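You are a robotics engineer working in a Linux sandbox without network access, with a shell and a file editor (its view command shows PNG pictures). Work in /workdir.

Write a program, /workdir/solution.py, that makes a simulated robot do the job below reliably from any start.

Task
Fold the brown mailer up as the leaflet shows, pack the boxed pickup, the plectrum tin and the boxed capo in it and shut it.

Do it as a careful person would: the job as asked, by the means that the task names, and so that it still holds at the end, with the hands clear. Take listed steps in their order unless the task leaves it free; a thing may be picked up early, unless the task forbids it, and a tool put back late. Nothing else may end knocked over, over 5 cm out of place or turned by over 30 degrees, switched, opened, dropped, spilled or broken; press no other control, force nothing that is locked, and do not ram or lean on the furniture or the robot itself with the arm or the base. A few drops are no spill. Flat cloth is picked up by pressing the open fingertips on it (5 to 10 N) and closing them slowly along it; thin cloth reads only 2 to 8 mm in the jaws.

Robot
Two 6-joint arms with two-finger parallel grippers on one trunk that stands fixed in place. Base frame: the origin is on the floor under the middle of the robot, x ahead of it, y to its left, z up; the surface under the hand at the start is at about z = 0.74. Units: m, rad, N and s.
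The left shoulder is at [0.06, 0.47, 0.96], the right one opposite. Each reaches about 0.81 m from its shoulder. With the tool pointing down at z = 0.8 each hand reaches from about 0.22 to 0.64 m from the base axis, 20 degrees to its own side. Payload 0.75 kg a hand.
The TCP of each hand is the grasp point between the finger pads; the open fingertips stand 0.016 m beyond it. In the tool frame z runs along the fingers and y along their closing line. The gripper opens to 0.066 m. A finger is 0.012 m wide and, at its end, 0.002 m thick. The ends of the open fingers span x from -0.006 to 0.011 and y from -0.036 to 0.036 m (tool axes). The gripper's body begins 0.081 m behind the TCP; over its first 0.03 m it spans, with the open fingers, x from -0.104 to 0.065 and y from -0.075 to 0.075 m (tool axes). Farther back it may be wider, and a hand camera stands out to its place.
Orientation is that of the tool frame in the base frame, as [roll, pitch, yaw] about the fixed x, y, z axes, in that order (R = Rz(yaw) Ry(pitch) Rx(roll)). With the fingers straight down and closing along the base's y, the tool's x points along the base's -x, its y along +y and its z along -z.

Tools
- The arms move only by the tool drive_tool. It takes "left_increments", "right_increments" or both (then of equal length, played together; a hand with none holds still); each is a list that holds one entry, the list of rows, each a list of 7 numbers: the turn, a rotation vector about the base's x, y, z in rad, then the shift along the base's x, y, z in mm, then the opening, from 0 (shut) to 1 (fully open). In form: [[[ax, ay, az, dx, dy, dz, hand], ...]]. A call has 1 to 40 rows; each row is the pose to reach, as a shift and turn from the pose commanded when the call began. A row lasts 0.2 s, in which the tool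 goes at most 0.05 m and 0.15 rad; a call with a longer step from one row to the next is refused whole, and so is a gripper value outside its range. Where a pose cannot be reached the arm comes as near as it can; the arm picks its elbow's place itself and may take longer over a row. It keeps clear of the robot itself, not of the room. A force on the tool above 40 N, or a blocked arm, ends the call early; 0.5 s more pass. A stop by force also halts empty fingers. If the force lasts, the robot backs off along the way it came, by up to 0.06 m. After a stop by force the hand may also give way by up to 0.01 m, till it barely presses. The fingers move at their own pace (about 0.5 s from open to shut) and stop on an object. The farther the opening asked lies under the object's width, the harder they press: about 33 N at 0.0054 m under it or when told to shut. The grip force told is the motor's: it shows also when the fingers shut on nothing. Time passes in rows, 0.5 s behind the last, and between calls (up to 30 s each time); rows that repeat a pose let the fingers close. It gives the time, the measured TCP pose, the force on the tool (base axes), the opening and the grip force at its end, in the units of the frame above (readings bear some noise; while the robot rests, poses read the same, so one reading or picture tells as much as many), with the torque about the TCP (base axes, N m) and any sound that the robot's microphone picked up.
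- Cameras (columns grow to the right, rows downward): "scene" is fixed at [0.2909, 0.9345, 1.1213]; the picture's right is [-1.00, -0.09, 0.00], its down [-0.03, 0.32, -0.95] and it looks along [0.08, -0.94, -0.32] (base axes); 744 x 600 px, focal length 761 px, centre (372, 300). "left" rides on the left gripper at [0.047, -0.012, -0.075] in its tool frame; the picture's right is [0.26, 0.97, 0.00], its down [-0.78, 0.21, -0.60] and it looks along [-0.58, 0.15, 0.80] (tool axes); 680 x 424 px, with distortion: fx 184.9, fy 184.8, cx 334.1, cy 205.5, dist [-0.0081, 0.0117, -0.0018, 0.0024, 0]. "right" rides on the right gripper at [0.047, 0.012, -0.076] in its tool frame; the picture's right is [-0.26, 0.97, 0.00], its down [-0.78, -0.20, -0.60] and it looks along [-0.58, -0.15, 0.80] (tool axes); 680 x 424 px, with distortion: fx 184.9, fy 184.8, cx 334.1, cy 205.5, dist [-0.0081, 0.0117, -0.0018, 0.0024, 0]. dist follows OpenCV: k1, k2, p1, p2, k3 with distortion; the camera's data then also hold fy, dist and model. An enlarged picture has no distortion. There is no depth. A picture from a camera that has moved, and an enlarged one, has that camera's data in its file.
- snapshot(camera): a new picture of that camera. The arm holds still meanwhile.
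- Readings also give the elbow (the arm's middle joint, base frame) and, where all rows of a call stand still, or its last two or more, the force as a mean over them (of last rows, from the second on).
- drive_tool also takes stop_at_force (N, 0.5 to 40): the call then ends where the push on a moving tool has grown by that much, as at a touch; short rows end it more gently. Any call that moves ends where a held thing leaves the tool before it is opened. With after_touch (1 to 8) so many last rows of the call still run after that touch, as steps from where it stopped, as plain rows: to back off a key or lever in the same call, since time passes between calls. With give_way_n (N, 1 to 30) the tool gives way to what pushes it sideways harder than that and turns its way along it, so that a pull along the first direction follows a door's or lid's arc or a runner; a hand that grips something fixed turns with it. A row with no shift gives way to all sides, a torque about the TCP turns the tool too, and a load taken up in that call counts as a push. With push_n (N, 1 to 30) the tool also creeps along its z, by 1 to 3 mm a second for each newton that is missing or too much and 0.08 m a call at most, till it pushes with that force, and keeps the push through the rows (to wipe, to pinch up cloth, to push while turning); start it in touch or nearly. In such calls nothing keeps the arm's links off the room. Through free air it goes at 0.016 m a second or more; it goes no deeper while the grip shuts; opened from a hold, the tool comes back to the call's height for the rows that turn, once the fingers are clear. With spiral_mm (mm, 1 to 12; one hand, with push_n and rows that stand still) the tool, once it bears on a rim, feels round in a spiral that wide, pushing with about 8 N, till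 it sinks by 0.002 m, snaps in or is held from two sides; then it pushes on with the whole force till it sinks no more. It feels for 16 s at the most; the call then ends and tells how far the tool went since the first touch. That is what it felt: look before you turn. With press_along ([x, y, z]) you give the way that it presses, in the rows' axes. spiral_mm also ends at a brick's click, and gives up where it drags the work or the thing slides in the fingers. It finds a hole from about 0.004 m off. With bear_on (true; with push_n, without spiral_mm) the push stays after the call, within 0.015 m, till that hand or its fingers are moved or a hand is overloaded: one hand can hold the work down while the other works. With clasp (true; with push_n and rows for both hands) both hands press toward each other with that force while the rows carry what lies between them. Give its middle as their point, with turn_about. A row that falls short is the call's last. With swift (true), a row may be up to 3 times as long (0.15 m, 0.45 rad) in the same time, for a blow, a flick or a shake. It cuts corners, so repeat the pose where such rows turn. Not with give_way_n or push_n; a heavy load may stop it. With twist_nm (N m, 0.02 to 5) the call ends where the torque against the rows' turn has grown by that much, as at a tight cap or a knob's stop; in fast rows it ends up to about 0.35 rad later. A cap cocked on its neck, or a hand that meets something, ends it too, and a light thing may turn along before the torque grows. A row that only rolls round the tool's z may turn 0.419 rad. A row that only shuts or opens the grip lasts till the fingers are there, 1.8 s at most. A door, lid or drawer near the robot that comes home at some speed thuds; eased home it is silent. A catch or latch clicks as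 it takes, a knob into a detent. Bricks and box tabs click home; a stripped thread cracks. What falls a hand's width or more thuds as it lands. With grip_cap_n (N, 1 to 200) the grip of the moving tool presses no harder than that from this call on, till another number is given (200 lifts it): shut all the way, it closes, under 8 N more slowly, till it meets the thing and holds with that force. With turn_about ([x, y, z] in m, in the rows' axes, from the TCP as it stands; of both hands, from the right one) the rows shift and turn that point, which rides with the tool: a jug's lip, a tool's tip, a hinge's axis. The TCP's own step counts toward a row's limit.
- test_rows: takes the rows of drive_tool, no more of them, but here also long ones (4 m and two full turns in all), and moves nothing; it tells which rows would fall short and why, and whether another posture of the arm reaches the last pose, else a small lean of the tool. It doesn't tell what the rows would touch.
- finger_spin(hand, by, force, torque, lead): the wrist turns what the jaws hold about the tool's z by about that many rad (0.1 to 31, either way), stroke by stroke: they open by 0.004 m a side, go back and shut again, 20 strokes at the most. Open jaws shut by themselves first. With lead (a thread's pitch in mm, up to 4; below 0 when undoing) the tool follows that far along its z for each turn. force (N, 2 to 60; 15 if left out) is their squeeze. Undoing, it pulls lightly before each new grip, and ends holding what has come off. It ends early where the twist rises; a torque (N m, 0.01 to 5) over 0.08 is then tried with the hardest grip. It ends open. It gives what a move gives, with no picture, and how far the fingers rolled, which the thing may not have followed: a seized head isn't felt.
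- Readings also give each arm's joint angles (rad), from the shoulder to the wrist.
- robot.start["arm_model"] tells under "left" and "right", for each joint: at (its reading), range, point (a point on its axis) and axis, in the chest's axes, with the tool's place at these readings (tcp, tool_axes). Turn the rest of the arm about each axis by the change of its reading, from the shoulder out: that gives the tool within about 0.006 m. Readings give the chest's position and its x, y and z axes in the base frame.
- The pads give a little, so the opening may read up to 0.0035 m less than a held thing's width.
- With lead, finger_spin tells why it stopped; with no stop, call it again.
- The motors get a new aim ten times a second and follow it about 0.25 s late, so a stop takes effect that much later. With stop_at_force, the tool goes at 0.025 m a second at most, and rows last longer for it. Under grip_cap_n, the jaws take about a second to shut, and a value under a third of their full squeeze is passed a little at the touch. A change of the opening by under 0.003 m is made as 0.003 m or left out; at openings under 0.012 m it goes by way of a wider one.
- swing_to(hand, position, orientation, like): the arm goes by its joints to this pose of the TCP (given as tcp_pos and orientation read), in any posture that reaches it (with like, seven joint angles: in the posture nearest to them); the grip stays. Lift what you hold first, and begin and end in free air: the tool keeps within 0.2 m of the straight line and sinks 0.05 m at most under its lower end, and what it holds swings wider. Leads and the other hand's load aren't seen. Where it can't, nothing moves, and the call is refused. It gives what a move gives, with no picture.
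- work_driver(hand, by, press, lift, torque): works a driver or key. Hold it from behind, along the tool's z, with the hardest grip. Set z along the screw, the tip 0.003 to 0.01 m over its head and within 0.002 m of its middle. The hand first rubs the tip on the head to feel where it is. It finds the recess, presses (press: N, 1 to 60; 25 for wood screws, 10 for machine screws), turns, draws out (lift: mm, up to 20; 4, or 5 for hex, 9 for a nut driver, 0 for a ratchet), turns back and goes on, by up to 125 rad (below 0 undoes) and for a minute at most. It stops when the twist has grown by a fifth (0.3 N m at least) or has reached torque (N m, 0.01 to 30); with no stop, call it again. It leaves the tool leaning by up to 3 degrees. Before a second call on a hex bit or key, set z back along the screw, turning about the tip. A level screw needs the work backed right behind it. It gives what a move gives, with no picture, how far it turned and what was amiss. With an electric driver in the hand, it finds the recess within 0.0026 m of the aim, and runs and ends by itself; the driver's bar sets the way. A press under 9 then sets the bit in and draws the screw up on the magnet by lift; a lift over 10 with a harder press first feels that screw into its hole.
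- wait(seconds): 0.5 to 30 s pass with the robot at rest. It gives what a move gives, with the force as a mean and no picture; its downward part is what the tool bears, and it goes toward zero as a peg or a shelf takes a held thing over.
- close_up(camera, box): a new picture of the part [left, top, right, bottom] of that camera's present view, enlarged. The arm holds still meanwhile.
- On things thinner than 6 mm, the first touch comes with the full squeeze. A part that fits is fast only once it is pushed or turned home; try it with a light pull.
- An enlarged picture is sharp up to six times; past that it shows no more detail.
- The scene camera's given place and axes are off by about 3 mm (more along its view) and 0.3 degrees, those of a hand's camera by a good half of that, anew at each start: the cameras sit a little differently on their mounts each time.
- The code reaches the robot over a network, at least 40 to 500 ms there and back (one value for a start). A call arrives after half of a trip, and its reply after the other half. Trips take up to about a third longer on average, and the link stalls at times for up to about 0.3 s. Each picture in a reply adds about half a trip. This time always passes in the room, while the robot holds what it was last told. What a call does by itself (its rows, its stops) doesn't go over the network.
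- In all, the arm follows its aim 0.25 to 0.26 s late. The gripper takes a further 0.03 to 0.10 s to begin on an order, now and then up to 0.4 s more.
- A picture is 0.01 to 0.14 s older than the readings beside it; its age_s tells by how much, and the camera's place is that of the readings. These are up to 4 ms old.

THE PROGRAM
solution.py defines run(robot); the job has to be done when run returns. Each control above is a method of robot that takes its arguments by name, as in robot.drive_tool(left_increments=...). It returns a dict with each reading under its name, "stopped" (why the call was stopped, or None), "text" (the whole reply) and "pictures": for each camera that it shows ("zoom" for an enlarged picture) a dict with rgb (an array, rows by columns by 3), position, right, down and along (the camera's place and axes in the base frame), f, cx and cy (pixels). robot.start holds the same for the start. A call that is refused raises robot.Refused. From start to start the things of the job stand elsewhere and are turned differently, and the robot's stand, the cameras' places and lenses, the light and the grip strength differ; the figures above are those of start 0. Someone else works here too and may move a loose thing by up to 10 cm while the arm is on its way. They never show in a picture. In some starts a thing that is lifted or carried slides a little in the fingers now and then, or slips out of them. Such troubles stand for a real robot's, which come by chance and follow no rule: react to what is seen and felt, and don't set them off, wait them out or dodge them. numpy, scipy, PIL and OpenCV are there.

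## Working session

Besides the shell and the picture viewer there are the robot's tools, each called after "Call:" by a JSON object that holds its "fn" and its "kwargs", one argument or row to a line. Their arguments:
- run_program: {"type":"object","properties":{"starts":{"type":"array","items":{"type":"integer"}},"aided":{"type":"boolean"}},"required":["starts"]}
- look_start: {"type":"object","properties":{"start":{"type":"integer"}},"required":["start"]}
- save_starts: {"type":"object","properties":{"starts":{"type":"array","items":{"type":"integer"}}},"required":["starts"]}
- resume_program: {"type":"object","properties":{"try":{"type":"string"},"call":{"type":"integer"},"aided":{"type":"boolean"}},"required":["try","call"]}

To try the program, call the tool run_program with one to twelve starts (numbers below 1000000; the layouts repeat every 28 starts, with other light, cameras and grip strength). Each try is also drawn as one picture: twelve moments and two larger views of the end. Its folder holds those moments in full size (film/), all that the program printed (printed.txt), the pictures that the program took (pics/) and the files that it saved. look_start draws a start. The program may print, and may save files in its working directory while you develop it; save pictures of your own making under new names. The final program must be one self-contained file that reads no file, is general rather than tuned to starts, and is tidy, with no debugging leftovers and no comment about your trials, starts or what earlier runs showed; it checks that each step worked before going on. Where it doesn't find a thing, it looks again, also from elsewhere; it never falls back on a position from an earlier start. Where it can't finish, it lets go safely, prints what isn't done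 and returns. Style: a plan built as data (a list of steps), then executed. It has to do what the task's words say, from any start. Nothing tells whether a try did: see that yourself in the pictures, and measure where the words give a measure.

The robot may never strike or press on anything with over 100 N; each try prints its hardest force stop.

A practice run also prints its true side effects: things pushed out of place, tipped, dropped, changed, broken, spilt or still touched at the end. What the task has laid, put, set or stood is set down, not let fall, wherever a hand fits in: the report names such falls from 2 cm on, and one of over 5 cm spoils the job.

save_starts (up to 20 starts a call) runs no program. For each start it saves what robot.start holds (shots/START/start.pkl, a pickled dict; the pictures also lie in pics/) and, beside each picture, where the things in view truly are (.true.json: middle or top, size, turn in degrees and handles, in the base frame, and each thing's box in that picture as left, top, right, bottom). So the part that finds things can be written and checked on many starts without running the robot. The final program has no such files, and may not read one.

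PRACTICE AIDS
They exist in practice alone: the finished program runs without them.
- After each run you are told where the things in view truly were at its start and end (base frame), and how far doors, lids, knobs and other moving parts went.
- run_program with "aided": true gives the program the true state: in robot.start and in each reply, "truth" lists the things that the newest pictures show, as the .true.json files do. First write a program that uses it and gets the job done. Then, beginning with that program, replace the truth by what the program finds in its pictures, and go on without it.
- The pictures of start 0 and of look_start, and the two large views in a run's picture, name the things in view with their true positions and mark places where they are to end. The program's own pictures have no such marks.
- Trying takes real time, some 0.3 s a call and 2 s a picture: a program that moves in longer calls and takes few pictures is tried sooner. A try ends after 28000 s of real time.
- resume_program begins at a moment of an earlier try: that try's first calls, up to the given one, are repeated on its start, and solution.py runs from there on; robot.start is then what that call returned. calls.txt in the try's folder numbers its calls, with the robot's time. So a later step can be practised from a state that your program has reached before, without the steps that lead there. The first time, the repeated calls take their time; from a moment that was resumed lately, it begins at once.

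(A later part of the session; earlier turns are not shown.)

```bash
cd /workdir; cat src/a_core.py src/b_model.py
```

```text
"""Fold the brown mailer, pack the pickup, the tin and the capo, and shut it.

Lengths are in millimetres, forces in newtons, and angles in degrees except those of joints.
The mailer's own axes are u (towards the lid), v (to the left) and w (up from the table).
"""
import copy
import itertools
import re
from collections import Counter, namedtuple
from contextlib import suppress

import cv2
import numpy as np
from scipy.spatial.distance import cdist
from scipy.spatial.transform import Rotation

TABLE = 740.0
SIDES = {"left": 1, "right": -1}
OTHER = {"left": "right", "right": "left"}
UP = np.array([0.0, 0.0, 1.0])


class Failed(Exception):
    """A step could not be carried out."""


# ------------------------------------------------------------------ geometry

def vec(*numbers):
    return np.array(numbers, float)


def unit(v):
    return np.asarray(v, float) / np.linalg.norm(v)


def sind(a):
    return np.sin(np.radians(a))


def cosd(a):
    return np.cos(np.radians(a))


def rot_x(a):
    c, s = np.cos(a), np.sin(a)
    return np.array([[1, 0, 0], [0, c, -s], [0, s, c]])


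def rot_y(a):
    c, s = np.cos(a), np.sin(a)
    return np.array([[c, 0, s], [0, 1, 0], [-s, 0, c]])


def rot_z(a):
    c, s = np.cos(a), np.sin(a)
    return np.array([[c, -s, 0], [s, c, 0], [0, 0, 1]])


def about_u(degrees):
    return rot_x(np.radians(degrees))


def about_v(degrees):
    return rot_y(np.radians(degrees))


def about_w(degrees):
    return rot_z(np.radians(degrees))


def bearing(v):
    return np.degrees(np.arctan2(v[1], v[0]))


def rot_exp(v):
    return cv2.Rodrigues(np.asarray(v, float))[0]


def rot_log(matrix):
    return Rotation.from_matrix(matrix).as_rotvec()


def attitude(azimuth, lean, closing):
    """Tool axes of a hand that leans towards an azimuth, its jaws closing along another one."""
    z = -vec(cosd(azimuth) * sind(lean), sind(azimuth) * sind(lean), cosd(lean))
    x = unit(np.cross(vec(cosd(closing), sind(closing), 0), z))
    return np.stack([x, np.cross(z, x), z], axis=1)


# ------------------------------------------------------------------ the arms

JAWS = 66.0
FULL_GRIP = 200
TIP = vec(3.5, 0, 16)
STIFFNESS = vec(50, 265, 227, 78, 37, 10.4) * 1e3
SAG = vec(0, 3.0, 1.6, 14, 8, 0) * 1e-6
FRICTION = vec(2.2, 4.0, 4.5, 2.0, 2.5, 2.0) * 1e-3
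FRICTION_PER_LOAD = vec(0, 1.2, 0.4, 0, 0, 0) * 1e-6
HAND_IN_LINK = np.array([[0, 0, 1.0], [0, 1, 0], [-1, 0, 0]])
REAL_JOINTS = [0, 1, 3, 4, 5, 6]

# A place for the point between the fingertips, with the opening, the force to press with,
# the speed (mm/s) on the way there and the seconds to stay.
Way = namedtuple("Way", "pos rot gap force speed stay", defaults=(0.0, np.zeros(3), 45.0, 0.0))
Pose = namedtuple("Pose", "pos rot gap station")


def shoulder_of(name):
    return vec(60, 470 * SIDES[name], 0)


class Arm:
    """Kinematics of one arm, its calibration, and what it has last been told."""

    def __init__(self, name, start):
        model = start["arm_model"][name]
        points = np.array(model["point"]) * 1000
        self.name = name
        self.sign = vec(-1, 1, 1, -1, 1, -1) if name == "left" else np.ones(6)
        self.shoulder = np.array(start["chest position"]) * 1000 + points[1]
        upper = points[3] - points[1]
        self.upper = np.linalg.norm(upper)
        self.fore = np.linalg.norm(points[5] - points[3])
        self.hand = np.linalg.norm(np.array(model["tcp"]) * 1000 - points[5])
        outward = np.cross(model["axis"][1], UP)
        self.crook = np.arctan2(upper @ outward, upper[2]) - model["at"][1]
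        self.limits = np.array(model["range"])[REAL_JOINTS].T + [[0.06], [-0.06]]
        self.limits[1, 2] = 2.75  # bent further, the elbow brings the hand too near the robot
        self.offset = np.zeros(6)
        self.camera_shift = np.zeros(3)
        self.bias = np.zeros(6)
        self.sliding = np.zeros(6)
        self.read(start)
        self.way = Way(*self.tip(), JAWS)
        self.halt()

    def halt(self):
        """Take the place where the arm stands as the one that it is aiming at."""
        self.goal, self.sent = self.joints, self.chain(self.joints)[:2]
        self.way = Way(*self.tip(), self.way.gap)

    def read(self, reply):
        self.joints = np.array(reply[self.name + "_joint angles"])[REAL_JOINTS] * self.sign
        self.gap = reply[self.name + "_finger_gap"] * 1000

    def chain(self, q):
        """TCP, tool axes, joint axes and joint points at the joint angles q."""
        waist = rot_z(q[0])
        elbow = self.shoulder + waist @ rot_y(q[1] + self.crook)[:, 2] * self.upper
        fore = waist @ rot_y(q[1] + q[2] - np.pi / 2)
        wrist = elbow + fore[:, 0] * self.fore
        rolled = fore @ rot_x(q[3])
        bent = rolled @ rot_y(q[4])
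        rot = bent @ rot_x(q[5]) @ HAND_IN_LINK
        axes = np.array([UP, waist[:, 1], waist[:, 1], fore[:, 0], rolled[:, 1], bent[:, 0]])
        points = np.array([self.shoulder, self.shoulder, elbow, wrist, wrist, wrist])
        return wrist + rot[:, 2] * self.hand, rot, axes, points

    def tip(self, q=None):
        """True pose of the point between the fingertips at motor angles q (the present ones)."""
        pos, rot = self.chain((self.joints if q is None else q) + self.offset)[:2]
        return pos + rot @ TIP, rot

    def radius(self, pos):
        return np.linalg.norm((pos - self.shoulder)[:2])

    def solve(self, way, bent=1):
        """Motor angles for a way point with the wrist bent one way or the other, or None."""
        reach = way.pos - way.rot @ (TIP + UP * self.hand) - self.shoulder
        radius = np.hypot(reach[0], reach[1])
        cosine = (reach @ reach - self.upper ** 2 - self.fore ** 2) / (2 * self.upper * self.fore)
        if abs(cosine) > 0.992:
            return None
        bend = np.arccos(cosine)
        waist = np.arctan2(reach[1], reach[0])
        lift = (np.arctan2(radius, reach[2]) - self.crook
                - np.arctan2(self.fore * np.sin(bend), self.upper + self.fore * cosine))
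        elbow = bend + self.crook
        m = (rot_z(waist) @ rot_y(lift + elbow - np.pi / 2)).T @ way.rot @ HAND_IN_LINK.T
        roll, spin = np.arctan2(bent * vec(m[1, 0], m[0, 1]), bent * vec(-m[2, 0], m[0, 2]))
        pitch = bent * np.arccos(np.clip(m[0, 0], -1, 1))
        q = vec(waist, lift, elbow, roll, pitch, spin) - self.offset
        within = np.all(q > self.limits[0]) and np.all(q < self.limits[1])
        return q if within and abs(pitch) > 0.15 else None

    def aim(self, q, force):
        """Angles to command so that the soft joints come to rest at q, pressing with force."""
        pos, rot, axes, points = self.chain(q)
        masses = ((7.85, (points[1] + points[2]) / 2, 2), (7.35, (points[2] + points[3]) / 2, 3),
                  (8.8, points[3] + rot @ vec(-8, 0, 85), 6))
        weight = np.zeros(6)
        for newtons, centre, carriers in masses:
            weight[:carriers] -= (newtons * np.cross(axes, centre - points)[:, 2])[:carriers]
        pressing = np.cross(axes, pos + rot @ TIP - points) @ force
        friction = FRICTION + FRICTION_PER_LOAD * np.abs(weight)
        return q + self.bias - SAG * weight + friction * self.sliding + pressing / STIFFNESS

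    def cartesian(self, ways, start=None, least=1):
        """Stations (angles, way) a fifth of a second apart on straight lines through ways."""
        stations, (q, last) = [], start or (self.goal, self.way)
        for way in ways:
            spin = rot_log(way.rot @ last.rot.T)
            count = int(np.ceil(max(np.linalg.norm(way.pos - last.pos) / (way.speed / 5),
                                    np.linalg.norm(spin) / 0.125,
                                    np.linalg.norm(way.force - last.force) / 2.5,
                                    abs(way.gap - last.gap) / (way.speed / 3), least)))
            for t in np.arange(1, count + 1) / count:
                between = Way(last.pos + t * (way.pos - last.pos), rot_exp(t * spin) @ last.rot,
                              last.gap + t * (way.gap - last.gap),
                              last.force + t * (way.force - last.force))
                before, q = q, self.solve(between, np.sign(q[4]))
                if q is None or np.abs(q - before).max() > 1.5:
                    raise Failed(f"the {self.name} hand cannot reach {between.pos.round()}")
                stations.append((q, between))
            stay = max(way.stay, 0.6 * ((way.gap > 0) != (last.gap > 0)))
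            stations += stations[-1:] * round(stay * 5)
            last = way
        return stations

    def jointwise(self, postures, gap):
        """Stations on straight lines in joint space through postures."""
        stations, last = [], self.goal
        for q in postures:
            poses = [self.tip(last + t * (q - last)) for t in np.linspace(0, 1, 7)]
            count = int(np.ceil(max(max(np.linalg.norm(b[0] - a[0]) / 38,
                                        np.linalg.norm(rot_log(b[1] @ a[1].T)) / 0.13)
                                    for a, b in zip(poses, poses[1:])) * 6 + 1e-6))
            count = max(count, int(np.abs(q - last).max() / 0.2) + 1)
            for t in np.arange(1, count + 1) / count:
                between = last + t * (q - last)
                stations.append((between, Way(*self.tip(between), gap)))
            last = q
        return stations

    def commands(self, stations):
        """Poses to send for stations, each within a row's reach of the last."""
        poses, (pos, rot) = [], self.sent
        for index, (q, way) in enumerate(stations):
            self.sliding = np.clip(self.sliding + (q - self.goal) / 0.003, -1, 1)
            self.goal, self.way = q, way
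            new_pos, new_rot = self.chain(self.aim(q, way.force))[:2]
            spin = rot_log(new_rot @ rot.T)
            count = int(max(np.linalg.norm(new_pos - pos) / 49, np.linalg.norm(spin) / 0.147)) + 1
            poses += [Pose(pos + t * (new_pos - pos), rot_exp(t * spin) @ rot, way.gap, index)
                      for t in np.arange(1, count + 1) / count]
            pos, rot = new_pos, new_rot
        return poses


class Rig:
    """Both arms behind the robot's controls."""

    def __init__(self, robot):
        self.robot = robot
        self.arms = {name: Arm(name, robot.start) for name in SIDES}
        self.reply, self.clicks, self.laden = robot.start, 0, False
        self.cap, self.caps = FULL_GRIP, dict.fromkeys(SIDES, FULL_GRIP)

    def take(self, reply):
        self.reply = reply
        self.clicks += (reply.get("heard") or "").count("click")
        for arm in self.arms.values():
            arm.read(reply)

    def swing(self, name, q):
        """Go to a posture by an absolute command, which tells what the arm is aiming at."""
        arm = self.arms[name]
        arm.sliding, arm.bias = np.sign(q - arm.joints), np.zeros(6)
        arm.sent = arm.chain(arm.aim(q, np.zeros(3)))[:2]
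        self.take(self.robot.swing_to(
            hand=name, position=(arm.sent[0] / 1000).tolist(),
            orientation=Rotation.from_matrix(arm.sent[1]).as_euler("xyz").tolist(),
            like=np.insert(q * arm.sign, 2, 0).tolist()))
        arm.goal, arm.way = q, Way(*arm.tip(q), arm.way.gap)

    def send(self, poses):
        """One call with as many poses for each of its hands; returns the row that it stopped in."""
        arguments = {}
        for name, part in poses.items():
            pos, rot = self.arms[name].sent
            if self.caps[name] != self.cap:
                arguments["grip_cap_n"] = self.caps[name] = self.cap
            arguments[name + "_increments"] = [[
                [*rot_log(pose.rot @ rot.T).tolist(), *(pose.pos - pos).tolist(),
                 float(np.clip(pose.gap / JAWS, 0, 1))] for pose in part]]
            self.arms[name].sent = part[-1][:2]
        self.take(self.robot.drive_tool(**arguments))
        stopped = self.reply["stopped"]
        if stopped:
            for name in poses:
                self.arms[name].halt()
            if self.laden or "left the tool" not in stopped:
                raise Failed(stopped)
            return int(re.search(r"\d+|$", stopped)[0] or 1)
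        return None

    def play(self, stations, rest=1):
        """Send the stations of one or both arms, then stand still for some rows.

        Where card merely slides out of the jaws, the move is taken up again.
        """
        poses = {name: self.arms[name].commands(part) for name, part in stations.items()}
        total = max(map(len, poses.values())) + rest
        poses = {name: part + part[-1:] * (total - len(part)) for name, part in poses.items()}
        for first in range(0, total, 40):
            row = self.send({name: part[first:first + 40] for name, part in poses.items()})
            if row is not None:
                return self.play({name: stations[name][part[min(first + row, total - 1)].station:]
                                  for name, part in poses.items()}, rest)
        for name in poses:
            if np.abs(self.arms[name].goal - self.arms[name].joints).max() > 0.35:
                self.swing(name, self.arms[name].joints)
                raise Failed(f"the {name} arm did not get where it was sent")

    def follow(self, name, *ways, rest=1):
        self.play({name: self.arms[name].cartesian(ways)}, rest)

    def trim(self, name):
        """With the hand in free air: take out what is left of the joints' tracking error."""
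        arm = self.arms[name]
        if np.abs(arm.goal - arm.joints).max() > 0.1:
            raise Failed(f"something is in the way of the {name} arm")
        if np.linalg.norm(arm.tip()[0] - arm.way.pos) > 1.2:
            goal, way = arm.goal, arm.way
            arm.bias = arm.bias + goal - arm.joints
            arm.goal = arm.joints
            self.play({name: [(goal, way)]})


# ------------------------------------------------------------------ the mailer

CARD = 2.6
Panel = namedtuple("Panel", "parent pivot axis outline")


def make_panels():
    """The die-cut blank: each panel's outline and crease, as it lies flat."""
    def mirrored(points):
        return [(u, -v) for u, v in reversed(points)]

    def whole(half):
        return half + mirrored(half)

    panels = {
        "base": (None, (0, 0), (0, 0), whole([(61.5, 98.2), (-61.5, 98.2)])),
        "front": ("base", (-61.5, 0), (0, 1),
                  whole([(-61.5, 94.8), (-132.2, 94.8), (-132.2, 10.5), (-123, 5)])),
        "back": ("base", (61.5, 0), (0, -1), whole([(132.4, 94.8), (61.5, 94.8)])),
        "lid": ("back", (132.4, 0), (0, -1), whole([(252, 86.8), (132.4, 86.8)])),
        "tuck": ("lid", (252, 0), (0, -1),
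                 whole([(315.9, 60), (313, 71), (305, 79), (294, 81.8), (252, 81.8)])),
    }
    ear = [(65, 94.8), (130, 94.8), (128.2, 126), (114.9, 151.2), (67, 151.2), (65, 147)]
    wing = [(135, 86.8), (245, 86.8), (223.2, 147.7), (185.4, 147.7), (170, 138.5), (157, 127.5),
            (143, 111), (137, 98)]
    for side, s in SIDES.items():
        for name, parent, crease, outline in (
                ("front ear", "front", 94.8, [(-u, v) for u, v in reversed(ear)]),
                ("back ear", "back", 94.8, ear),
                ("wing", "lid", 86.8, wing),
                ("outer", "base", 98.2, [(-63, 98.2), (63, 98.2), (63, 169.4), (-63, 169.4)]),
                ("top", side + " outer", 169.4,
                 [(-59, 169.4), (59, 169.4), (59, 176.3), (-59, 176.3)]),
                ("inner", side + " top", 176.3,
                 [(-59, 176.3), (59, 176.3), (55.7, 243.3), (-55.7, 243.3)])):
            panels[f"{side} {name}"] = (parent, (0, s * crease), (s, 0),
                                        outline if s > 0 else mirrored(outline))
    return {name: Panel(parent, vec(*pivot, 0), vec(*axis, 0), np.array(outline, float))
            for name, (parent, pivot, axis, outline) in panels.items()}


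PANELS = make_panels()
NAMES = list(PANELS)
CREASES = NAMES[1:]


class Mailer(dict):
    """The mailer's place on the table (x, y, yaw) and the angle of each crease."""

    def but(self, changes):
        return Mailer({**self, **changes})

    def moved(self, place, share=1.0):
        """The mailer when it has gone a share of the way to another place."""
        return self.but({key: self[key] + share * (goal - self[key])
                         for key, goal in zip(("x", "y", "yaw"), place)})

    @property
    def place(self):
        return self["x"], self["y"], self["yaw"]

    @property
    def rot(self):
        return rot_z(np.radians(self["yaw"]))

    def point(self, *uvw):
        return vec(self["x"], self["y"], TABLE) + self.rot @ vec(*uvw)

    def local(self, pos):
        return (pos - self.point(0, 0, 0)) @ self.rot

    def frames(self):
        """For each panel, the rotation and shift that carry its flat outline to where it is."""
        frames = {"base": (self.rot, self.point(0, 0, CARD / 2))}
        for name in CREASES:
            panel = PANELS[name]
            rot, pos = frames[panel.parent]
            turned = rot @ rot_exp(panel.axis * np.radians(self[name]))
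            frames[name] = (turned, pos + (rot - turned) @ panel.pivot)
        return (np.array([frames[name][0] for name in NAMES]),
                np.array([frames[name][1] for name in NAMES]))

    def axes(self, name):
        return self.frames()[0][NAMES.index(name)]

    def raised(self):
        """The panels that do not lie on the table."""
        return [name for name in CREASES
                if self.on(name, *PANELS[name].outline.mean(axis=0))[2] > TABLE + 9]

    def on(self, name, u, v, height=0.0):
        """Where the point (u, v) of the flat blank is now, taken as part of a panel."""
        rots, shifts = self.frames()
        return rots[NAMES.index(name)] @ vec(u, v, height) + shifts[NAMES.index(name)]


def flat_mailer(x, y, yaw):
    return Mailer(dict.fromkeys(CREASES, 0.0), x=x, y=y, yaw=yaw)
```

```bash
cd /workdir; cat src/c_vision.py src/d_room.py src/f_job.py
```

```text
# ------------------------------------------------------------------ seeing the mailer

# What the open fingers hide in the left hand's picture; the right one's is its mirror image.
FINGER_OUTLINES = (
    [(-20, 105), (80, 130), (281, 131), (277, 170), (172, 350), (136, 371), (95, 430), (-20, 430)],
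    [(396, 163), (546, 232), (700, 252), (700, 430), (458, 430), (419, 366), (381, 190)])


def chart_blank():
    """A map of the flat blank in millimetres, and samples along all its edges and creases."""
    chart, samples = np.full((480, 520), -1, np.int16), []
    for index, panel in enumerate(PANELS.values()):
        cv2.fillPoly(chart, [np.int32((panel.outline + CHART_ORIGIN)[:, ::-1].round())], index)
        for a, b in zip(panel.outline, np.roll(panel.outline, -1, axis=0)):
            count, along = int(np.linalg.norm(b - a) / 4), unit(b - a)
            samples += [(index, *(a + (b - a) * (k + 0.5) / count), 0, along[1], -along[0], 0)
                        for k in range(count)]
    samples = np.array(samples)
    return chart, samples[:, 0].astype(int), samples[:, 1:4], samples[:, 4:]


CHART_ORIGIN = vec(150, 260)
CHART, EDGE_PANELS, EDGE_POINTS, EDGE_OUTWARD = chart_blank()


def panel_at(u, v):
    return NAMES[CHART[tuple(np.int32(CHART_ORIGIN + (u, v)))]]


def dots(a, b):
    return np.sum(a * b, axis=-1)


def units(v):
    return v / (np.linalg.norm(v, axis=-1, keepdims=True) + 1e-9)


def carry(frames, panels, points):
    return np.einsum("nij,nj->ni", frames[0][panels], points) + frames[1][panels]


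def cast(frames, eye, rays):
    """For each ray, the first panel that it meets (or -1), and after how many of its lengths."""
    origins = np.einsum("pji,pj->pi", frames[0], eye - frames[1])[:, None]
    rays = rays @ frames[0]
    reach = -origins[..., 2] / np.where(np.abs(rays[..., 2]) < 1e-9, 1e-9, rays[..., 2])
    cells = origins[..., :2] + reach[..., None] * rays[..., :2] + CHART_ORIGIN + 0.5
    cells = np.clip(cells, 0, np.array(CHART.shape) - 1).astype(int)
    hit = (CHART[cells[..., 0], cells[..., 1]] == np.arange(len(NAMES))[:, None]) & (reach > 0)
    reach = np.where(hit, reach, np.inf)
    return np.where(hit.any(axis=0), reach.argmin(axis=0), -1), reach.min(axis=0)


class View:
    """A picture from a hand's camera."""

    def __init__(self, picture, arm, hidden=()):
        self.arm, self.joints = arm, arm.joints
        pos, rot = arm.chain(arm.joints)[:2]
        axes = np.stack([picture[key] for key in ("right", "down", "along")], axis=1)
        self.mount = ((np.array(picture["position"]) * 1000 - pos) @ rot, rot.T @ axes)
        self.focus = vec(picture["f"], picture["fy"])
        self.centre = vec(picture["cx"], picture["cy"]) - 0.5
        self.lens = picture["dist"]
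        self.rgb = cv2.GaussianBlur(picture["rgb"].astype(np.float32), (0, 0), 0.8)
        self.light = self.rgb.sum(axis=2) + 10
        self.tint = (self.rgb[..., 0] - self.rgb[..., 2]) / self.light
        free = np.pad(np.ones((self.light.shape[0] - 4, self.light.shape[1] - 4), np.float32), 2)
        for outline in map(np.array, FINGER_OUTLINES):
            if arm.name == "right":
                outline[:, 0] = 668 - outline[:, 0]
            cv2.fillPoly(free, [np.int32(outline)], 0)
        self.free, self.usable = free, free * (self.light > 85)
        self.hide(hidden)

    def imagined(self, q, hidden=()):
        """The same camera with the arm in another posture."""
        view = copy.copy(self)
        view.joints, view.usable = q, self.free.copy()
        view.hide(hidden)
        return view

    def hide(self, spheres):
        """Leave out what some balls (rows of x, y, z, radius) cover of the picture."""
        eye, axes = self.pose()
        turns = np.arange(0, 360, 30)[:, None]
        for *centre, radius in spheres:
            sight = centre - eye
            if sight @ axes[:, 2] > radius:
                across = unit(np.cross(sight, axes[:, 0]))
                rim = across * cosd(turns) + np.cross(unit(sight), across) * sind(turns)
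                cv2.fillPoly(self.usable, [np.int32(self.project(centre + rim * (radius + 4)))], 0)

    def pose(self):
        pos, rot = self.arm.chain(self.joints + self.arm.offset)[:2]
        return pos + rot @ (self.mount[0] + self.arm.camera_shift), rot @ self.mount[1]

    def project(self, points):
        eye, axes = self.pose()
        local = (points - eye) @ axes
        flat = np.clip(local[..., :2] / np.maximum(local[..., 2:], 1e-3), -3, 3)
        x, y, r2 = flat[..., 0], flat[..., 1], dots(flat, flat)
        k1, k2, p1, p2, k3 = self.lens
        gain = 1 + r2 * (k1 + r2 * (k2 + r2 * k3)) + 2 * (p1 * y + p2 * x)
        return (flat * gain[..., None] + r2[..., None] * vec(p2, p1)) * self.focus + self.centre

    def sample(self, image, pixels):
        """Values of one of this view's images at an array (rows, columns, 2) of pixels."""
        return cv2.remap(image, pixels.astype(np.float32), None, cv2.INTER_LINEAR)

    def edges(self, mailer):
        """Edges of the mailer that this view should show, and which of them are its outline."""
        frames, eye = mailer.frames(), self.pose()[0]
        sight = carry(frames, EDGE_PANELS, EDGE_POINTS) - eye
        seen = self.sample(self.usable, self.project(eye + sight)[None])[0] > 0.99
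        seen[0] |= not seen.any()
        panels, points, sight = EDGE_PANELS[seen], EDGE_POINTS[seen], sight[seen]
        normal = frames[0][panels, :, 2]
        outward = np.einsum("nij,nj->ni", frames[0][panels], EDGE_OUTWARD[seen])
        along = np.cross(normal, outward)
        across = units(np.cross(along, sight))
        across *= np.sign(dots(across, outward))[:, None]
        facing = -np.sign(dots(sight, normal))
        points[:, 2] = facing * CARD / 2 * (facing * dots(normal, across) > 0)
        distance = np.linalg.norm(sight, axis=1)
        (own, reach), (near, _), (far, far_reach) = (
            cast(frames, eye, sight + across * (distance * pixels / self.focus[0])[:, None])
            for pixels in (-1.5, 2.5, 6))
        shown = (own == panels) | ((own < 0) & (np.abs(dots(units(sight), normal)) < 0.3))
        outline = (near < 0) & (far < 0)
        contrast = (far >= 0) & (near >= 0) & (
            (np.abs(dots(frames[0][far, :, 2], normal)) < 0.85) | ((far_reach - 1) * distance > 25))
        keep = shown & (outline | contrast)
        pixels = self.project(eye + sight[keep])
        tangent = units(self.project(eye + (sight + along)[keep]) - pixels)
        normals = tangent[:, ::-1] * vec(1, -1)
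        normals *= np.sign(dots(self.project(eye + (sight + across)[keep]) - pixels, normals))[:, None]
        return panels[keep], points[keep], normals, outline[keep]

    def tells(self, mailer, steps):
        """How much this view would tell about some of the mailer's values, in units of steps."""
        panels, points, normals, outline = self.edges(mailer)
        pixels = self.project(carry(mailer.frames(), panels, points))
        slopes = np.array([dots(self.project(carry(
            mailer.but({key: mailer[key] + step}).frames(), panels, points)) - pixels, normals)
            for key, step in steps.items()])
        return slopes * np.where(outline, 1.0, 0.3) @ slopes.T / 8

    def matches(self, mailer, radius):
        """For each such edge, the strongest one in the picture within radius pixels of it."""
        panels, points, normals, outline = self.edges(mailer)
        if not len(panels):
            return Matches(panels, points, normals, normals, np.zeros(0), np.zeros(0), outline)
        pixels = self.project(carry(mailer.frames(), panels, points))
        steps = np.arange(-radius - 1.5, radius + 1.6, 0.5)
        lines = pixels[:, None] + normals[:, None] * steps[:, None]
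        tint, light, usable = (self.sample(image, lines)
                               for image in (self.tint, self.light, self.usable))
        strength = np.where(outline[:, None], (tint[:, :-6] - tint[:, 6:]) / 0.05,
                            np.abs(np.log((light[:, :-6] + 1) / (light[:, 6:] + 1))) / 0.1)
        strength *= (usable[:, :-6] > 0.99) & (usable[:, 6:] > 0.99) & (tint[:, :-6] > 0.12)
        best = (np.sqrt(np.maximum(strength, 0)) * (1 - 0.3 * (steps[3:-3] / radius) ** 2)).argmax(1)
        miss = steps[3:-3][best]
        found = (strength[np.arange(len(best)), best] > 1) & (np.abs(miss) < radius)
        return Matches(panels, points, normals, pixels + normals * miss[:, None], miss,
                       found * np.where(outline, 1.0, 0.6), outline)


OFFSET_SPREAD = [0.02, 0.015, 0.02, 0.05, 0.03, 0.03]
Matches = namedtuple("Matches", "panels points normals targets miss weights outline")


def fit(views, mailer, spreads, radii=(14, 10, 7, 5, 3, 3), arms=()):
    """Move the named values of the mailer, and the arms' calibration, till its edges fit."""
    def apply(x):
        for arm, offset in zip(arms, x[len(spreads):].reshape(-1, 6)):
            arm.offset = offset
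        return mailer.but(dict(zip(spreads, x)))

    def misses(x):
        frames = apply(x).frames()
        return np.concatenate([dots(view.project(carry(frames, m.panels, m.points)) - m.targets,
                                    m.normals) for view, m in zip(views, matches)])

    expected = np.concatenate([[mailer[key] for key in spreads], np.zeros(6 * len(arms))])
    scale = np.concatenate([list(spreads.values())] + [OFFSET_SPREAD] * len(arms))
    x = np.concatenate([expected[:len(spreads)]] + [arm.offset for arm in arms])
    for radius in radii:
        matches = [view.matches(apply(x), radius) for view in views]
        trust = np.concatenate([m.weights for m in matches])
        miss = misses(x)
        slopes = np.stack([(misses(x + step) - miss) * 1e3 for step in np.diag(scale) / 1e3], axis=1)
        width, step = max(radius / 5, 0.7), np.zeros(len(x))
        for _ in range(8):
            weights = trust / (width ** 2 + (miss + slopes @ step) ** 2) / 8
            step = -np.linalg.solve(slopes.T * weights @ slopes + np.eye(len(x)),
                                    slopes.T @ (weights * miss) + (x - expected) / scale)
        x = x + step * scale
    return apply(x)


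def agreement(views, mailer, names=NAMES, within=2.0):
    """How many outline samples of some panels lie on an edge, and how many are in view."""
    good = total = 0
    for view in views:
        m = view.matches(mailer, 4)
        chosen = m.outline & np.isin(m.panels, [NAMES.index(name) for name in names])
        good += np.sum(chosen & (m.weights > 0) & (np.abs(m.miss) <= within))
        total += np.sum(chosen)
    return good, total


TABLE_GRID = np.stack(np.meshgrid(np.arange(-100, 900, 4.0), np.arange(-400, 760, 4.0), [TABLE],
                                  indexing="ij"), axis=-1)[:, :, 0]


def find_blank(views):
    """The place of the flat blank on the table, roughly, and the share of it that was seen."""
    on_table = (TABLE_GRID[..., 0] > 185) & (TABLE_GRID[..., 0] < 700)
    evidence = np.zeros(on_table.shape, np.float32)
    for view in views:
        pixels = view.project(TABLE_GRID)
        tint = view.sample(view.tint, pixels)
        usable = on_table & (view.sample(view.usable, pixels) > 0.99)
        plain = tint[usable & (tint > 0) & (tint < 0.32)]
        if len(plain) > 200:
            split = cv2.threshold(np.uint8(plain * 750), 0, 1, cv2.THRESH_OTSU)[0] / 750
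            evidence += usable * np.clip((tint - np.clip(split, 0.1, 0.21)) / 0.04, -1, 1)
    evidence, best = np.clip(evidence, -1, 1), (0.0, None)
    cells = np.stack(np.mgrid[-85:86, -85:86], axis=-1) * 4.0
    for yaw in range(-180, 180, 4):
        local = cells @ rot_z(np.radians(yaw))[:2, :2] + CHART_ORIGIN
        shape = cv2.remap(np.float32(CHART >= 0), np.float32(local[..., ::-1]), None,
                          cv2.INTER_NEAREST)
        pattern = 2 * shape - cv2.dilate(shape, np.ones((15, 15), np.uint8))
        scores = cv2.filter2D(evidence, -1, pattern, borderType=cv2.BORDER_CONSTANT) / shape.sum()
        cell = np.unravel_index(scores.argmax(), scores.shape)
        if scores[cell] > best[0]:
            best = (scores[cell], flat_mailer(*TABLE_GRID[cell][:2], float(yaw)))
    return best


def camera_shift(views):
    """How far a camera sits from its nominal place on the hand, told by the fingertips in view."""
    view = views[-1]
    light = np.percentile([other.light for other in views], 75, axis=0).astype(np.float32)
    pos, rot = view.arm.chain(view.joints + view.arm.offset)[:2]
    corners = np.array([(12.2, 37.5, 2), (8.8, 33, 16), (-1.2, 33, 16), (-4, 33, 2)])
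    points, ahead, inside = [], [], []
    for mirror in (vec(1, 1, 1), vec(1, -1, 1)):
        for a, b in zip(corners * mirror, corners[1:] * mirror):
            for t in np.linspace(0.2, 0.8, 8):
                points.append(a + t * (b - a))
                ahead.append(points[-1] + unit(b - a))
                inside.append(vec(4, 35, 2) * mirror)

    def project(local, shift):
        return view.project(pos + (local + shift) @ rot.T)

    shift = np.zeros(3)
    for radius in (12, 8, 4, 3, 3):
        pixels = project(np.array(points), shift)
        normals = units(project(np.array(ahead), shift) - pixels)[:, ::-1] * vec(1, -1)
        normals *= np.sign(dots(pixels - project(np.array(inside), shift), normals))[:, None]
        steps = np.linspace(-radius, radius, 61)
        profile = view.sample(light, pixels[:, None] + normals[:, None] * steps[:, None])
        dark, bright = profile.min(axis=1, keepdims=True), profile.max(axis=1, keepdims=True)
        level = np.clip((profile - dark) / (bright - dark + 1) * 2 - 0.5, 0, 1)
        miss = radius * (1 - 2 * level.mean(axis=1))
        weights = (bright[:, 0] > 1.6 * dark[:, 0]) * 1.0
        slopes = np.stack([dots(project(np.array(points), shift + step) - pixels, normals)
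                           for step in np.eye(3)], axis=1)
        shift = shift + np.linalg.solve(slopes.T * weights @ slopes + np.eye(3) * 0.3,
                                        slopes.T @ (weights * miss))
    return view.arm.camera_shift - shift
# ------------------------------------------------------------------ keeping clear

PARKED = vec(0, -0.3, 1.3, 0, 1.9, 0)
REARED = {1: vec(0, -0.1, 1.9, 0, 0.8, 0), -1: vec(0, 0.1, 1.7, 0, -0.7, 0)}
Block = namedtuple("Block", "rot centre half")
FURNITURE = [Block(np.eye(3), vec(400, 0, TABLE - 100), vec(900, 1200, 100)),
             Block(np.eye(3), vec(-20, 0, 633), vec(200, 1200, 200)),
             Block(rot_y(0.35), vec(780, 150, 830), vec(90, 380, 190))]

# Balls (x, y, z, radius; tool axes) that enclose the gripper's body and one finger when shut.
BODY_BALLS = np.array([(0, y, -90, 25) for y in (-60, -20, 20, 60)]
                      + [(48, 0, -84, 24), (-45, 0, -110, 24), (-89, 0, -117, 36),
                         (-8, 0, -130, 36), (-4, 0, -185, 42)], float)
FINGER_BALLS = np.array([(3, 1, 11, 5), (2, 4, 0, 8), (-4, 8, -14, 9), (7, 8, -14, 8),
                         (-10, 12, -32, 11), (8, 12, -32, 11), (-14, 16, -52, 14),
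                         (13, 16, -52, 14), (-1, 16, -70, 17)], float)
PANEL_LOW = np.array([(*panel.outline.min(axis=0), -CARD / 2) for panel in PANELS.values()])
PANEL_HIGH = np.array([(*panel.outline.max(axis=0), CARD / 2) for panel in PANELS.values()])


def balls(arm, q, gap):
    """Rows (x, y, z, radius) of balls around the fingers (first), the hand and the arm."""
    pos, rot, _, points = arm.chain(q + arm.offset)
    finger = FINGER_BALLS + vec(0, gap / 2, 0, 0)
    hand = np.concatenate([finger, finger * vec(1, -1, 1, 1), BODY_BALLS])
    t = np.linspace(0, 1, 6)[:, None]
    links = [points[3] + t * (points[2] - points[3]), points[2] + t * (points[1] - points[2])]
    return np.column_stack([np.concatenate([pos + hand[:, :3] @ rot.T] + links),
                            np.concatenate([hand[:, 3], np.full(12, 42.0)])])


def stack(blocks):
    return Block(*map(np.array, zip(*blocks)))


def from_blocks(spheres, blocks):
    """For each ball, its distance from the nearest of some stacked blocks."""
    local = np.abs((spheres[None, :, :3] - blocks.centre[:, None]) @ blocks.rot)
    return (np.linalg.norm(np.maximum(local - blocks.half[:, None], 0), axis=2).min(axis=0)
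            - spheres[:, 3])


def from_balls(spheres, others):
    return (cdist(spheres[:, :3], others[:, :3]) - others[:, 3]).min(axis=1) - spheres[:, 3] - 10


def panel_blocks(mailer):
    rots, shifts = mailer.frames()
    centres = carry((rots, shifts), np.arange(len(NAMES)), (PANEL_LOW + PANEL_HIGH) / 2)
    return list(map(Block, rots, centres, (PANEL_HIGH - PANEL_LOW) / 2))


class Room:
    """What one arm has to keep clear of: blocks, and the other arm where it stands."""

    def __init__(self, arm, other, blocks):
        self.arm, self.blocks = arm, stack(blocks)
        self.other = balls(other, other.goal, other.way.gap)

    def clearance(self, q, gap):
        spheres = balls(self.arm, q, gap)
        return min(from_blocks(spheres, self.blocks).min(), from_balls(spheres, self.other).min())

    def passable(self, a, b, gap, margin):
        """Whether the straight way from one posture to another keeps a margin all along."""
        length, t = np.abs(b - a) @ vec(650, 650, 520, 240, 240, 110) + 1, 0.0
        ends = [min(self.clearance(q, gap) - 2, margin) for q in (a, b)]
        while t < 1:
            needed = min(margin, ends[0] + t * length / 8, ends[1] + (1 - t) * length / 8)
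            spare = self.clearance(a + t * (b - a), gap) - needed
            if spare < 0:
                return False
            t += max(spare, 12) / length
        return True

    def nearby(self, q, target, random):
        """A posture at random near another: with the hand drawn up and in, or towards a target."""
        if random.random() < 0.5:
            pos, rot = self.arm.tip(q)
            away = unit(self.arm.shoulder - pos) + UP * 0.7 - rot[:, 2] * 0.5
            step = random.normal(away, 0.7) * random.uniform(15, 90)
            return self.arm.solve(Way(pos + step, rot), np.sign(q[4]))
        step = random.normal(vec(0, -0.5, 0, 0, 0, 0), 1) * random.uniform(0.05, 0.35)
        return np.clip(q + (target - q) * random.random() * 0.7 + step, *self.arm.limits)

    def route(self, start, goal, gap, margin=22):
        """Postures that lead from one posture to another."""
        if self.passable(start, goal, gap, margin):
            return [goal]
        random, trees = np.random.default_rng(0), ([[start]], [[goal]])
        for attempt in range(1500):
            grown, facing = trees[attempt % 2], trees[1 - attempt % 2]
            branch = grown[random.integers(len(grown)) if random.random() < 0.5 else 0]
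            q = self.nearby(branch[-1], facing[0][0], random)
            if (q is None or q[4] * np.sign(goal[4]) < 0.25 or abs(q[0]) > 1.45
                    or self.clearance(q, gap) < min(margin, self.clearance(branch[-1], gap)) + 5
                    or not self.passable(branch[-1], q, gap, margin)):
                continue
            grown.append(branch + [q])
            for other in sorted(facing, key=lambda path: np.abs(path[-1] - q).sum())[:2]:
                if self.passable(q, other[-1], gap, margin):
                    path = grown[-1] + other[::-1]
                    return self.tightened(path[::-1] if attempt % 2 else path, gap, margin)[1:]
        raise Failed(f"no free way for the {self.arm.name} arm")

    def tightened(self, path, gap, margin):
        """A path with its needless corners left out and the others drawn in."""
        for _ in range(3):
            for i in range(len(path) - 2, 0, -1):
                before, corner, after = path[i - 1:i + 2]
                if self.passable(before, after, gap, margin):
                    del path[i]
                    continue
                for share in (0.6, 0.3):
                    q = corner + share * ((before + after) / 2 - corner)
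                    if (self.clearance(q, gap) > margin + 5 and self.passable(before, q, gap, margin)
                            and self.passable(q, after, gap, margin)):
                        path[i] = q
                        break
        return path
# ------------------------------------------------------------------ moving and looking

PLACE = {"x": 30.0, "y": 30.0, "yaw": 10.0}


class Job:
    """The robot, and what it knows of the things on the table."""

    def __init__(self, robot):
        self.robot, self.rig = robot, Rig(robot)
        self.arms = self.rig.arms
        self.cameras = {name: View(robot.start["pictures"][name], arm)
                        for name, arm in self.arms.items()}
        self.random = np.random.default_rng(1)
        self.mailer, self.doubtful = None, ()
        self.things = {}
        self.holding = dict.fromkeys(SIDES)
        self.calibrated, self.board_home = False, None
        self.locked, self.packed = set(), set()

    def standing(self, name):
        arm = self.arms[name]
        return balls(arm, arm.goal, arm.way.gap)

    def parked(self, name):
        return balls(self.arms[name], PARKED, JAWS)

    def room(self, name):
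        blocks = FURNITURE + list(self.things.values())
        for error in (0, -16, 16)[:3 if self.doubtful else 1] if self.mailer else ():
            blocks += panel_blocks(self.mailer.but(
                {crease: self.mailer[crease] + error for crease in self.doubtful}))
        return Room(self.arms[name], self.arms[OTHER[name]], blocks)

    def travel(self, name, q, gap=JAWS, rest=2):
        arm = self.arms[name]
        if arm.goal[4] * q[4] < 0:
            self.travel(name, REARED[np.sign(arm.goal[4])], arm.way.gap, rest=0)
            self.rig.swing(name, REARED[np.sign(q[4])])
        route = self.room(name).route(arm.goal, q, max(gap, arm.way.gap))
        arm.bias = np.zeros(6)
        self.rig.play({name: arm.jointwise(route, gap)}, rest)
        if np.abs(arm.goal - arm.joints).max() > 0.1:
            self.rig.swing(name, q)

    def park(self, name):
        if np.abs(self.arms[name].goal - PARKED).max() > 0.01:
            self.travel(name, PARKED, rest=0)

    def snap(self, name):
        other = self.arms[OTHER[name]]
        return View(self.robot.snapshot(camera=name)["pictures"][name], self.arms[name],
                    balls(other, other.joints, other.gap))

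    def view_from(self, name, q):
        self.travel(name, q, rest=3)
        return self.snap(name)

    def viewpoints(self, name, target, distances, scatter, count):
        """Free postures in which a hand's camera faces a target."""
        arm, room, found = self.arms[name], self.room(name), []
        for _ in range(count * 25):
            azimuth, closing = self.random.uniform(0, 360, 2)
            rot = attitude(azimuth, self.random.uniform(0, 50), closing)
            eye = (target + self.random.normal(0, scatter, 3) * vec(1, 1, 0)
                   - rot[:, 2] * self.random.uniform(*distances))
            q = arm.solve(Way(eye + rot @ (TIP - self.cameras[name].mount[0]), rot))
            if (q is not None and q[4] > 0.4 and abs(q[3]) < 1.7 and abs(q[5]) < 2.2
                    and 0.5 < q[2] < 2.45 and room.clearance(q, JAWS) > 40):
                found.append(q)
                if len(found) == count:
                    break
        return found

    def overview(self, name, x, y):
        side = SIDES[name]
        return self.view_from(name, self.arms[name].solve(
            Way(vec(x, y, 990), attitude(90 * side, 20, 90))))

    def glances(self, creases, count):
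        """Postures of the free hands that together tell most about the mailer and some creases."""
        m, options = self.mailer, []
        target = np.mean([m.point(0, 0, 30)] + [m.on(name, *PANELS[name].outline.mean(axis=0))
                                                for name in creases], axis=0)
        wanted = {"x": 1.0, "y": 1.0, "yaw": 0.5, **dict.fromkeys(creases, 1.0)}
        for name in SIDES:
            hidden = self.standing(OTHER[name]) if self.holding[OTHER[name]] else ()
            for q in [] if self.holding[name] else self.viewpoints(name, target, (190, 320), 30, 24):
                options.append((name, q, self.cameras[name].imagined(q, hidden).tells(m, wanted)))
        chosen, known = [], np.eye(len(wanted)) / 200
        while options and len(chosen) < count:
            name, q, told = options.pop(int(np.argmin(
                [np.trace(np.linalg.inv(known + told)) for _, _, told in options])))
            options = [option for option in options
                       if option[0] != name or np.abs(option[1] - q).max() > 0.5]
            chosen.append((name, q))
            known = known + told
        return chosen

    def look_round(self, glances):
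        """Views from some postures, by one hand after the other; both end parked."""
        views = []
        for name in sorted(SIDES, key=lambda name: -np.abs(self.arms[name].goal - PARKED).max()):
            if not self.holding[name]:
                views += [self.view_from(name, q) for hand, q in glances if hand == name]
                self.park(name)
        return views

    def inspect(self, *creases):
        """Look at the mailer, to learn its place and the angles of some creases."""
        self.doubtful = creases
        self.mailer = self.interpret(self.look_round(self.glances(creases, 2)), creases)
        self.doubtful = ()

    def confirm(self, name):
        pass


def survey(job):
    """Find the flat blank, and learn from views of it where both hands truly are."""
    for name in SIDES:
        job.rig.swing(name, PARKED)
    views = [job.overview("left", 300, 200)]
    score, job.mailer = find_blank(views)
    if score < 0.45:
        raise Failed("the mailer is not in view")
    arms = list(job.arms.values())
    job.mailer = fit(views, job.mailer, PLACE, (24, 18, 14, 10, 7, 5), arms)
    for name, side in SIDES.items():
        options = [q for q in job.viewpoints(name, job.mailer.point(40, 40 * side - 20, 0),
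                                             (180, 280), 50, 90)
                   if job.cameras[name].imagined(q).edges(job.mailer)[3].sum() > 170]
        taken = [max(options, key=lambda q: job.arms[name].tip(q)[0][2])]
        while len(taken) < 8:
            taken.append(max(options, key=lambda q: min(
                np.linalg.norm((q - other) * vec(2, 2, 2, 1.3, 1.3, 0.6)) for other in taken)))
        while taken:
            q = taken.pop(0)
            views.append(job.view_from(name, q))
            job.arms[name].camera_shift = camera_shift([v for v in views if v.arm.name == name])
            job.mailer = fit(views, job.mailer, PLACE, (24, 16, 10, 6, 4, 3), arms)
            taken.sort(key=lambda other: np.abs(other - q).max())
        job.park(name)
    for arm in arms:
        arm.way = Way(*arm.tip(arm.goal), JAWS)
    good, total = agreement(views, job.mailer)
    if good < 0.75 * total:
        raise Failed("the views of the blank do not agree")
    job.calibrated = True
```

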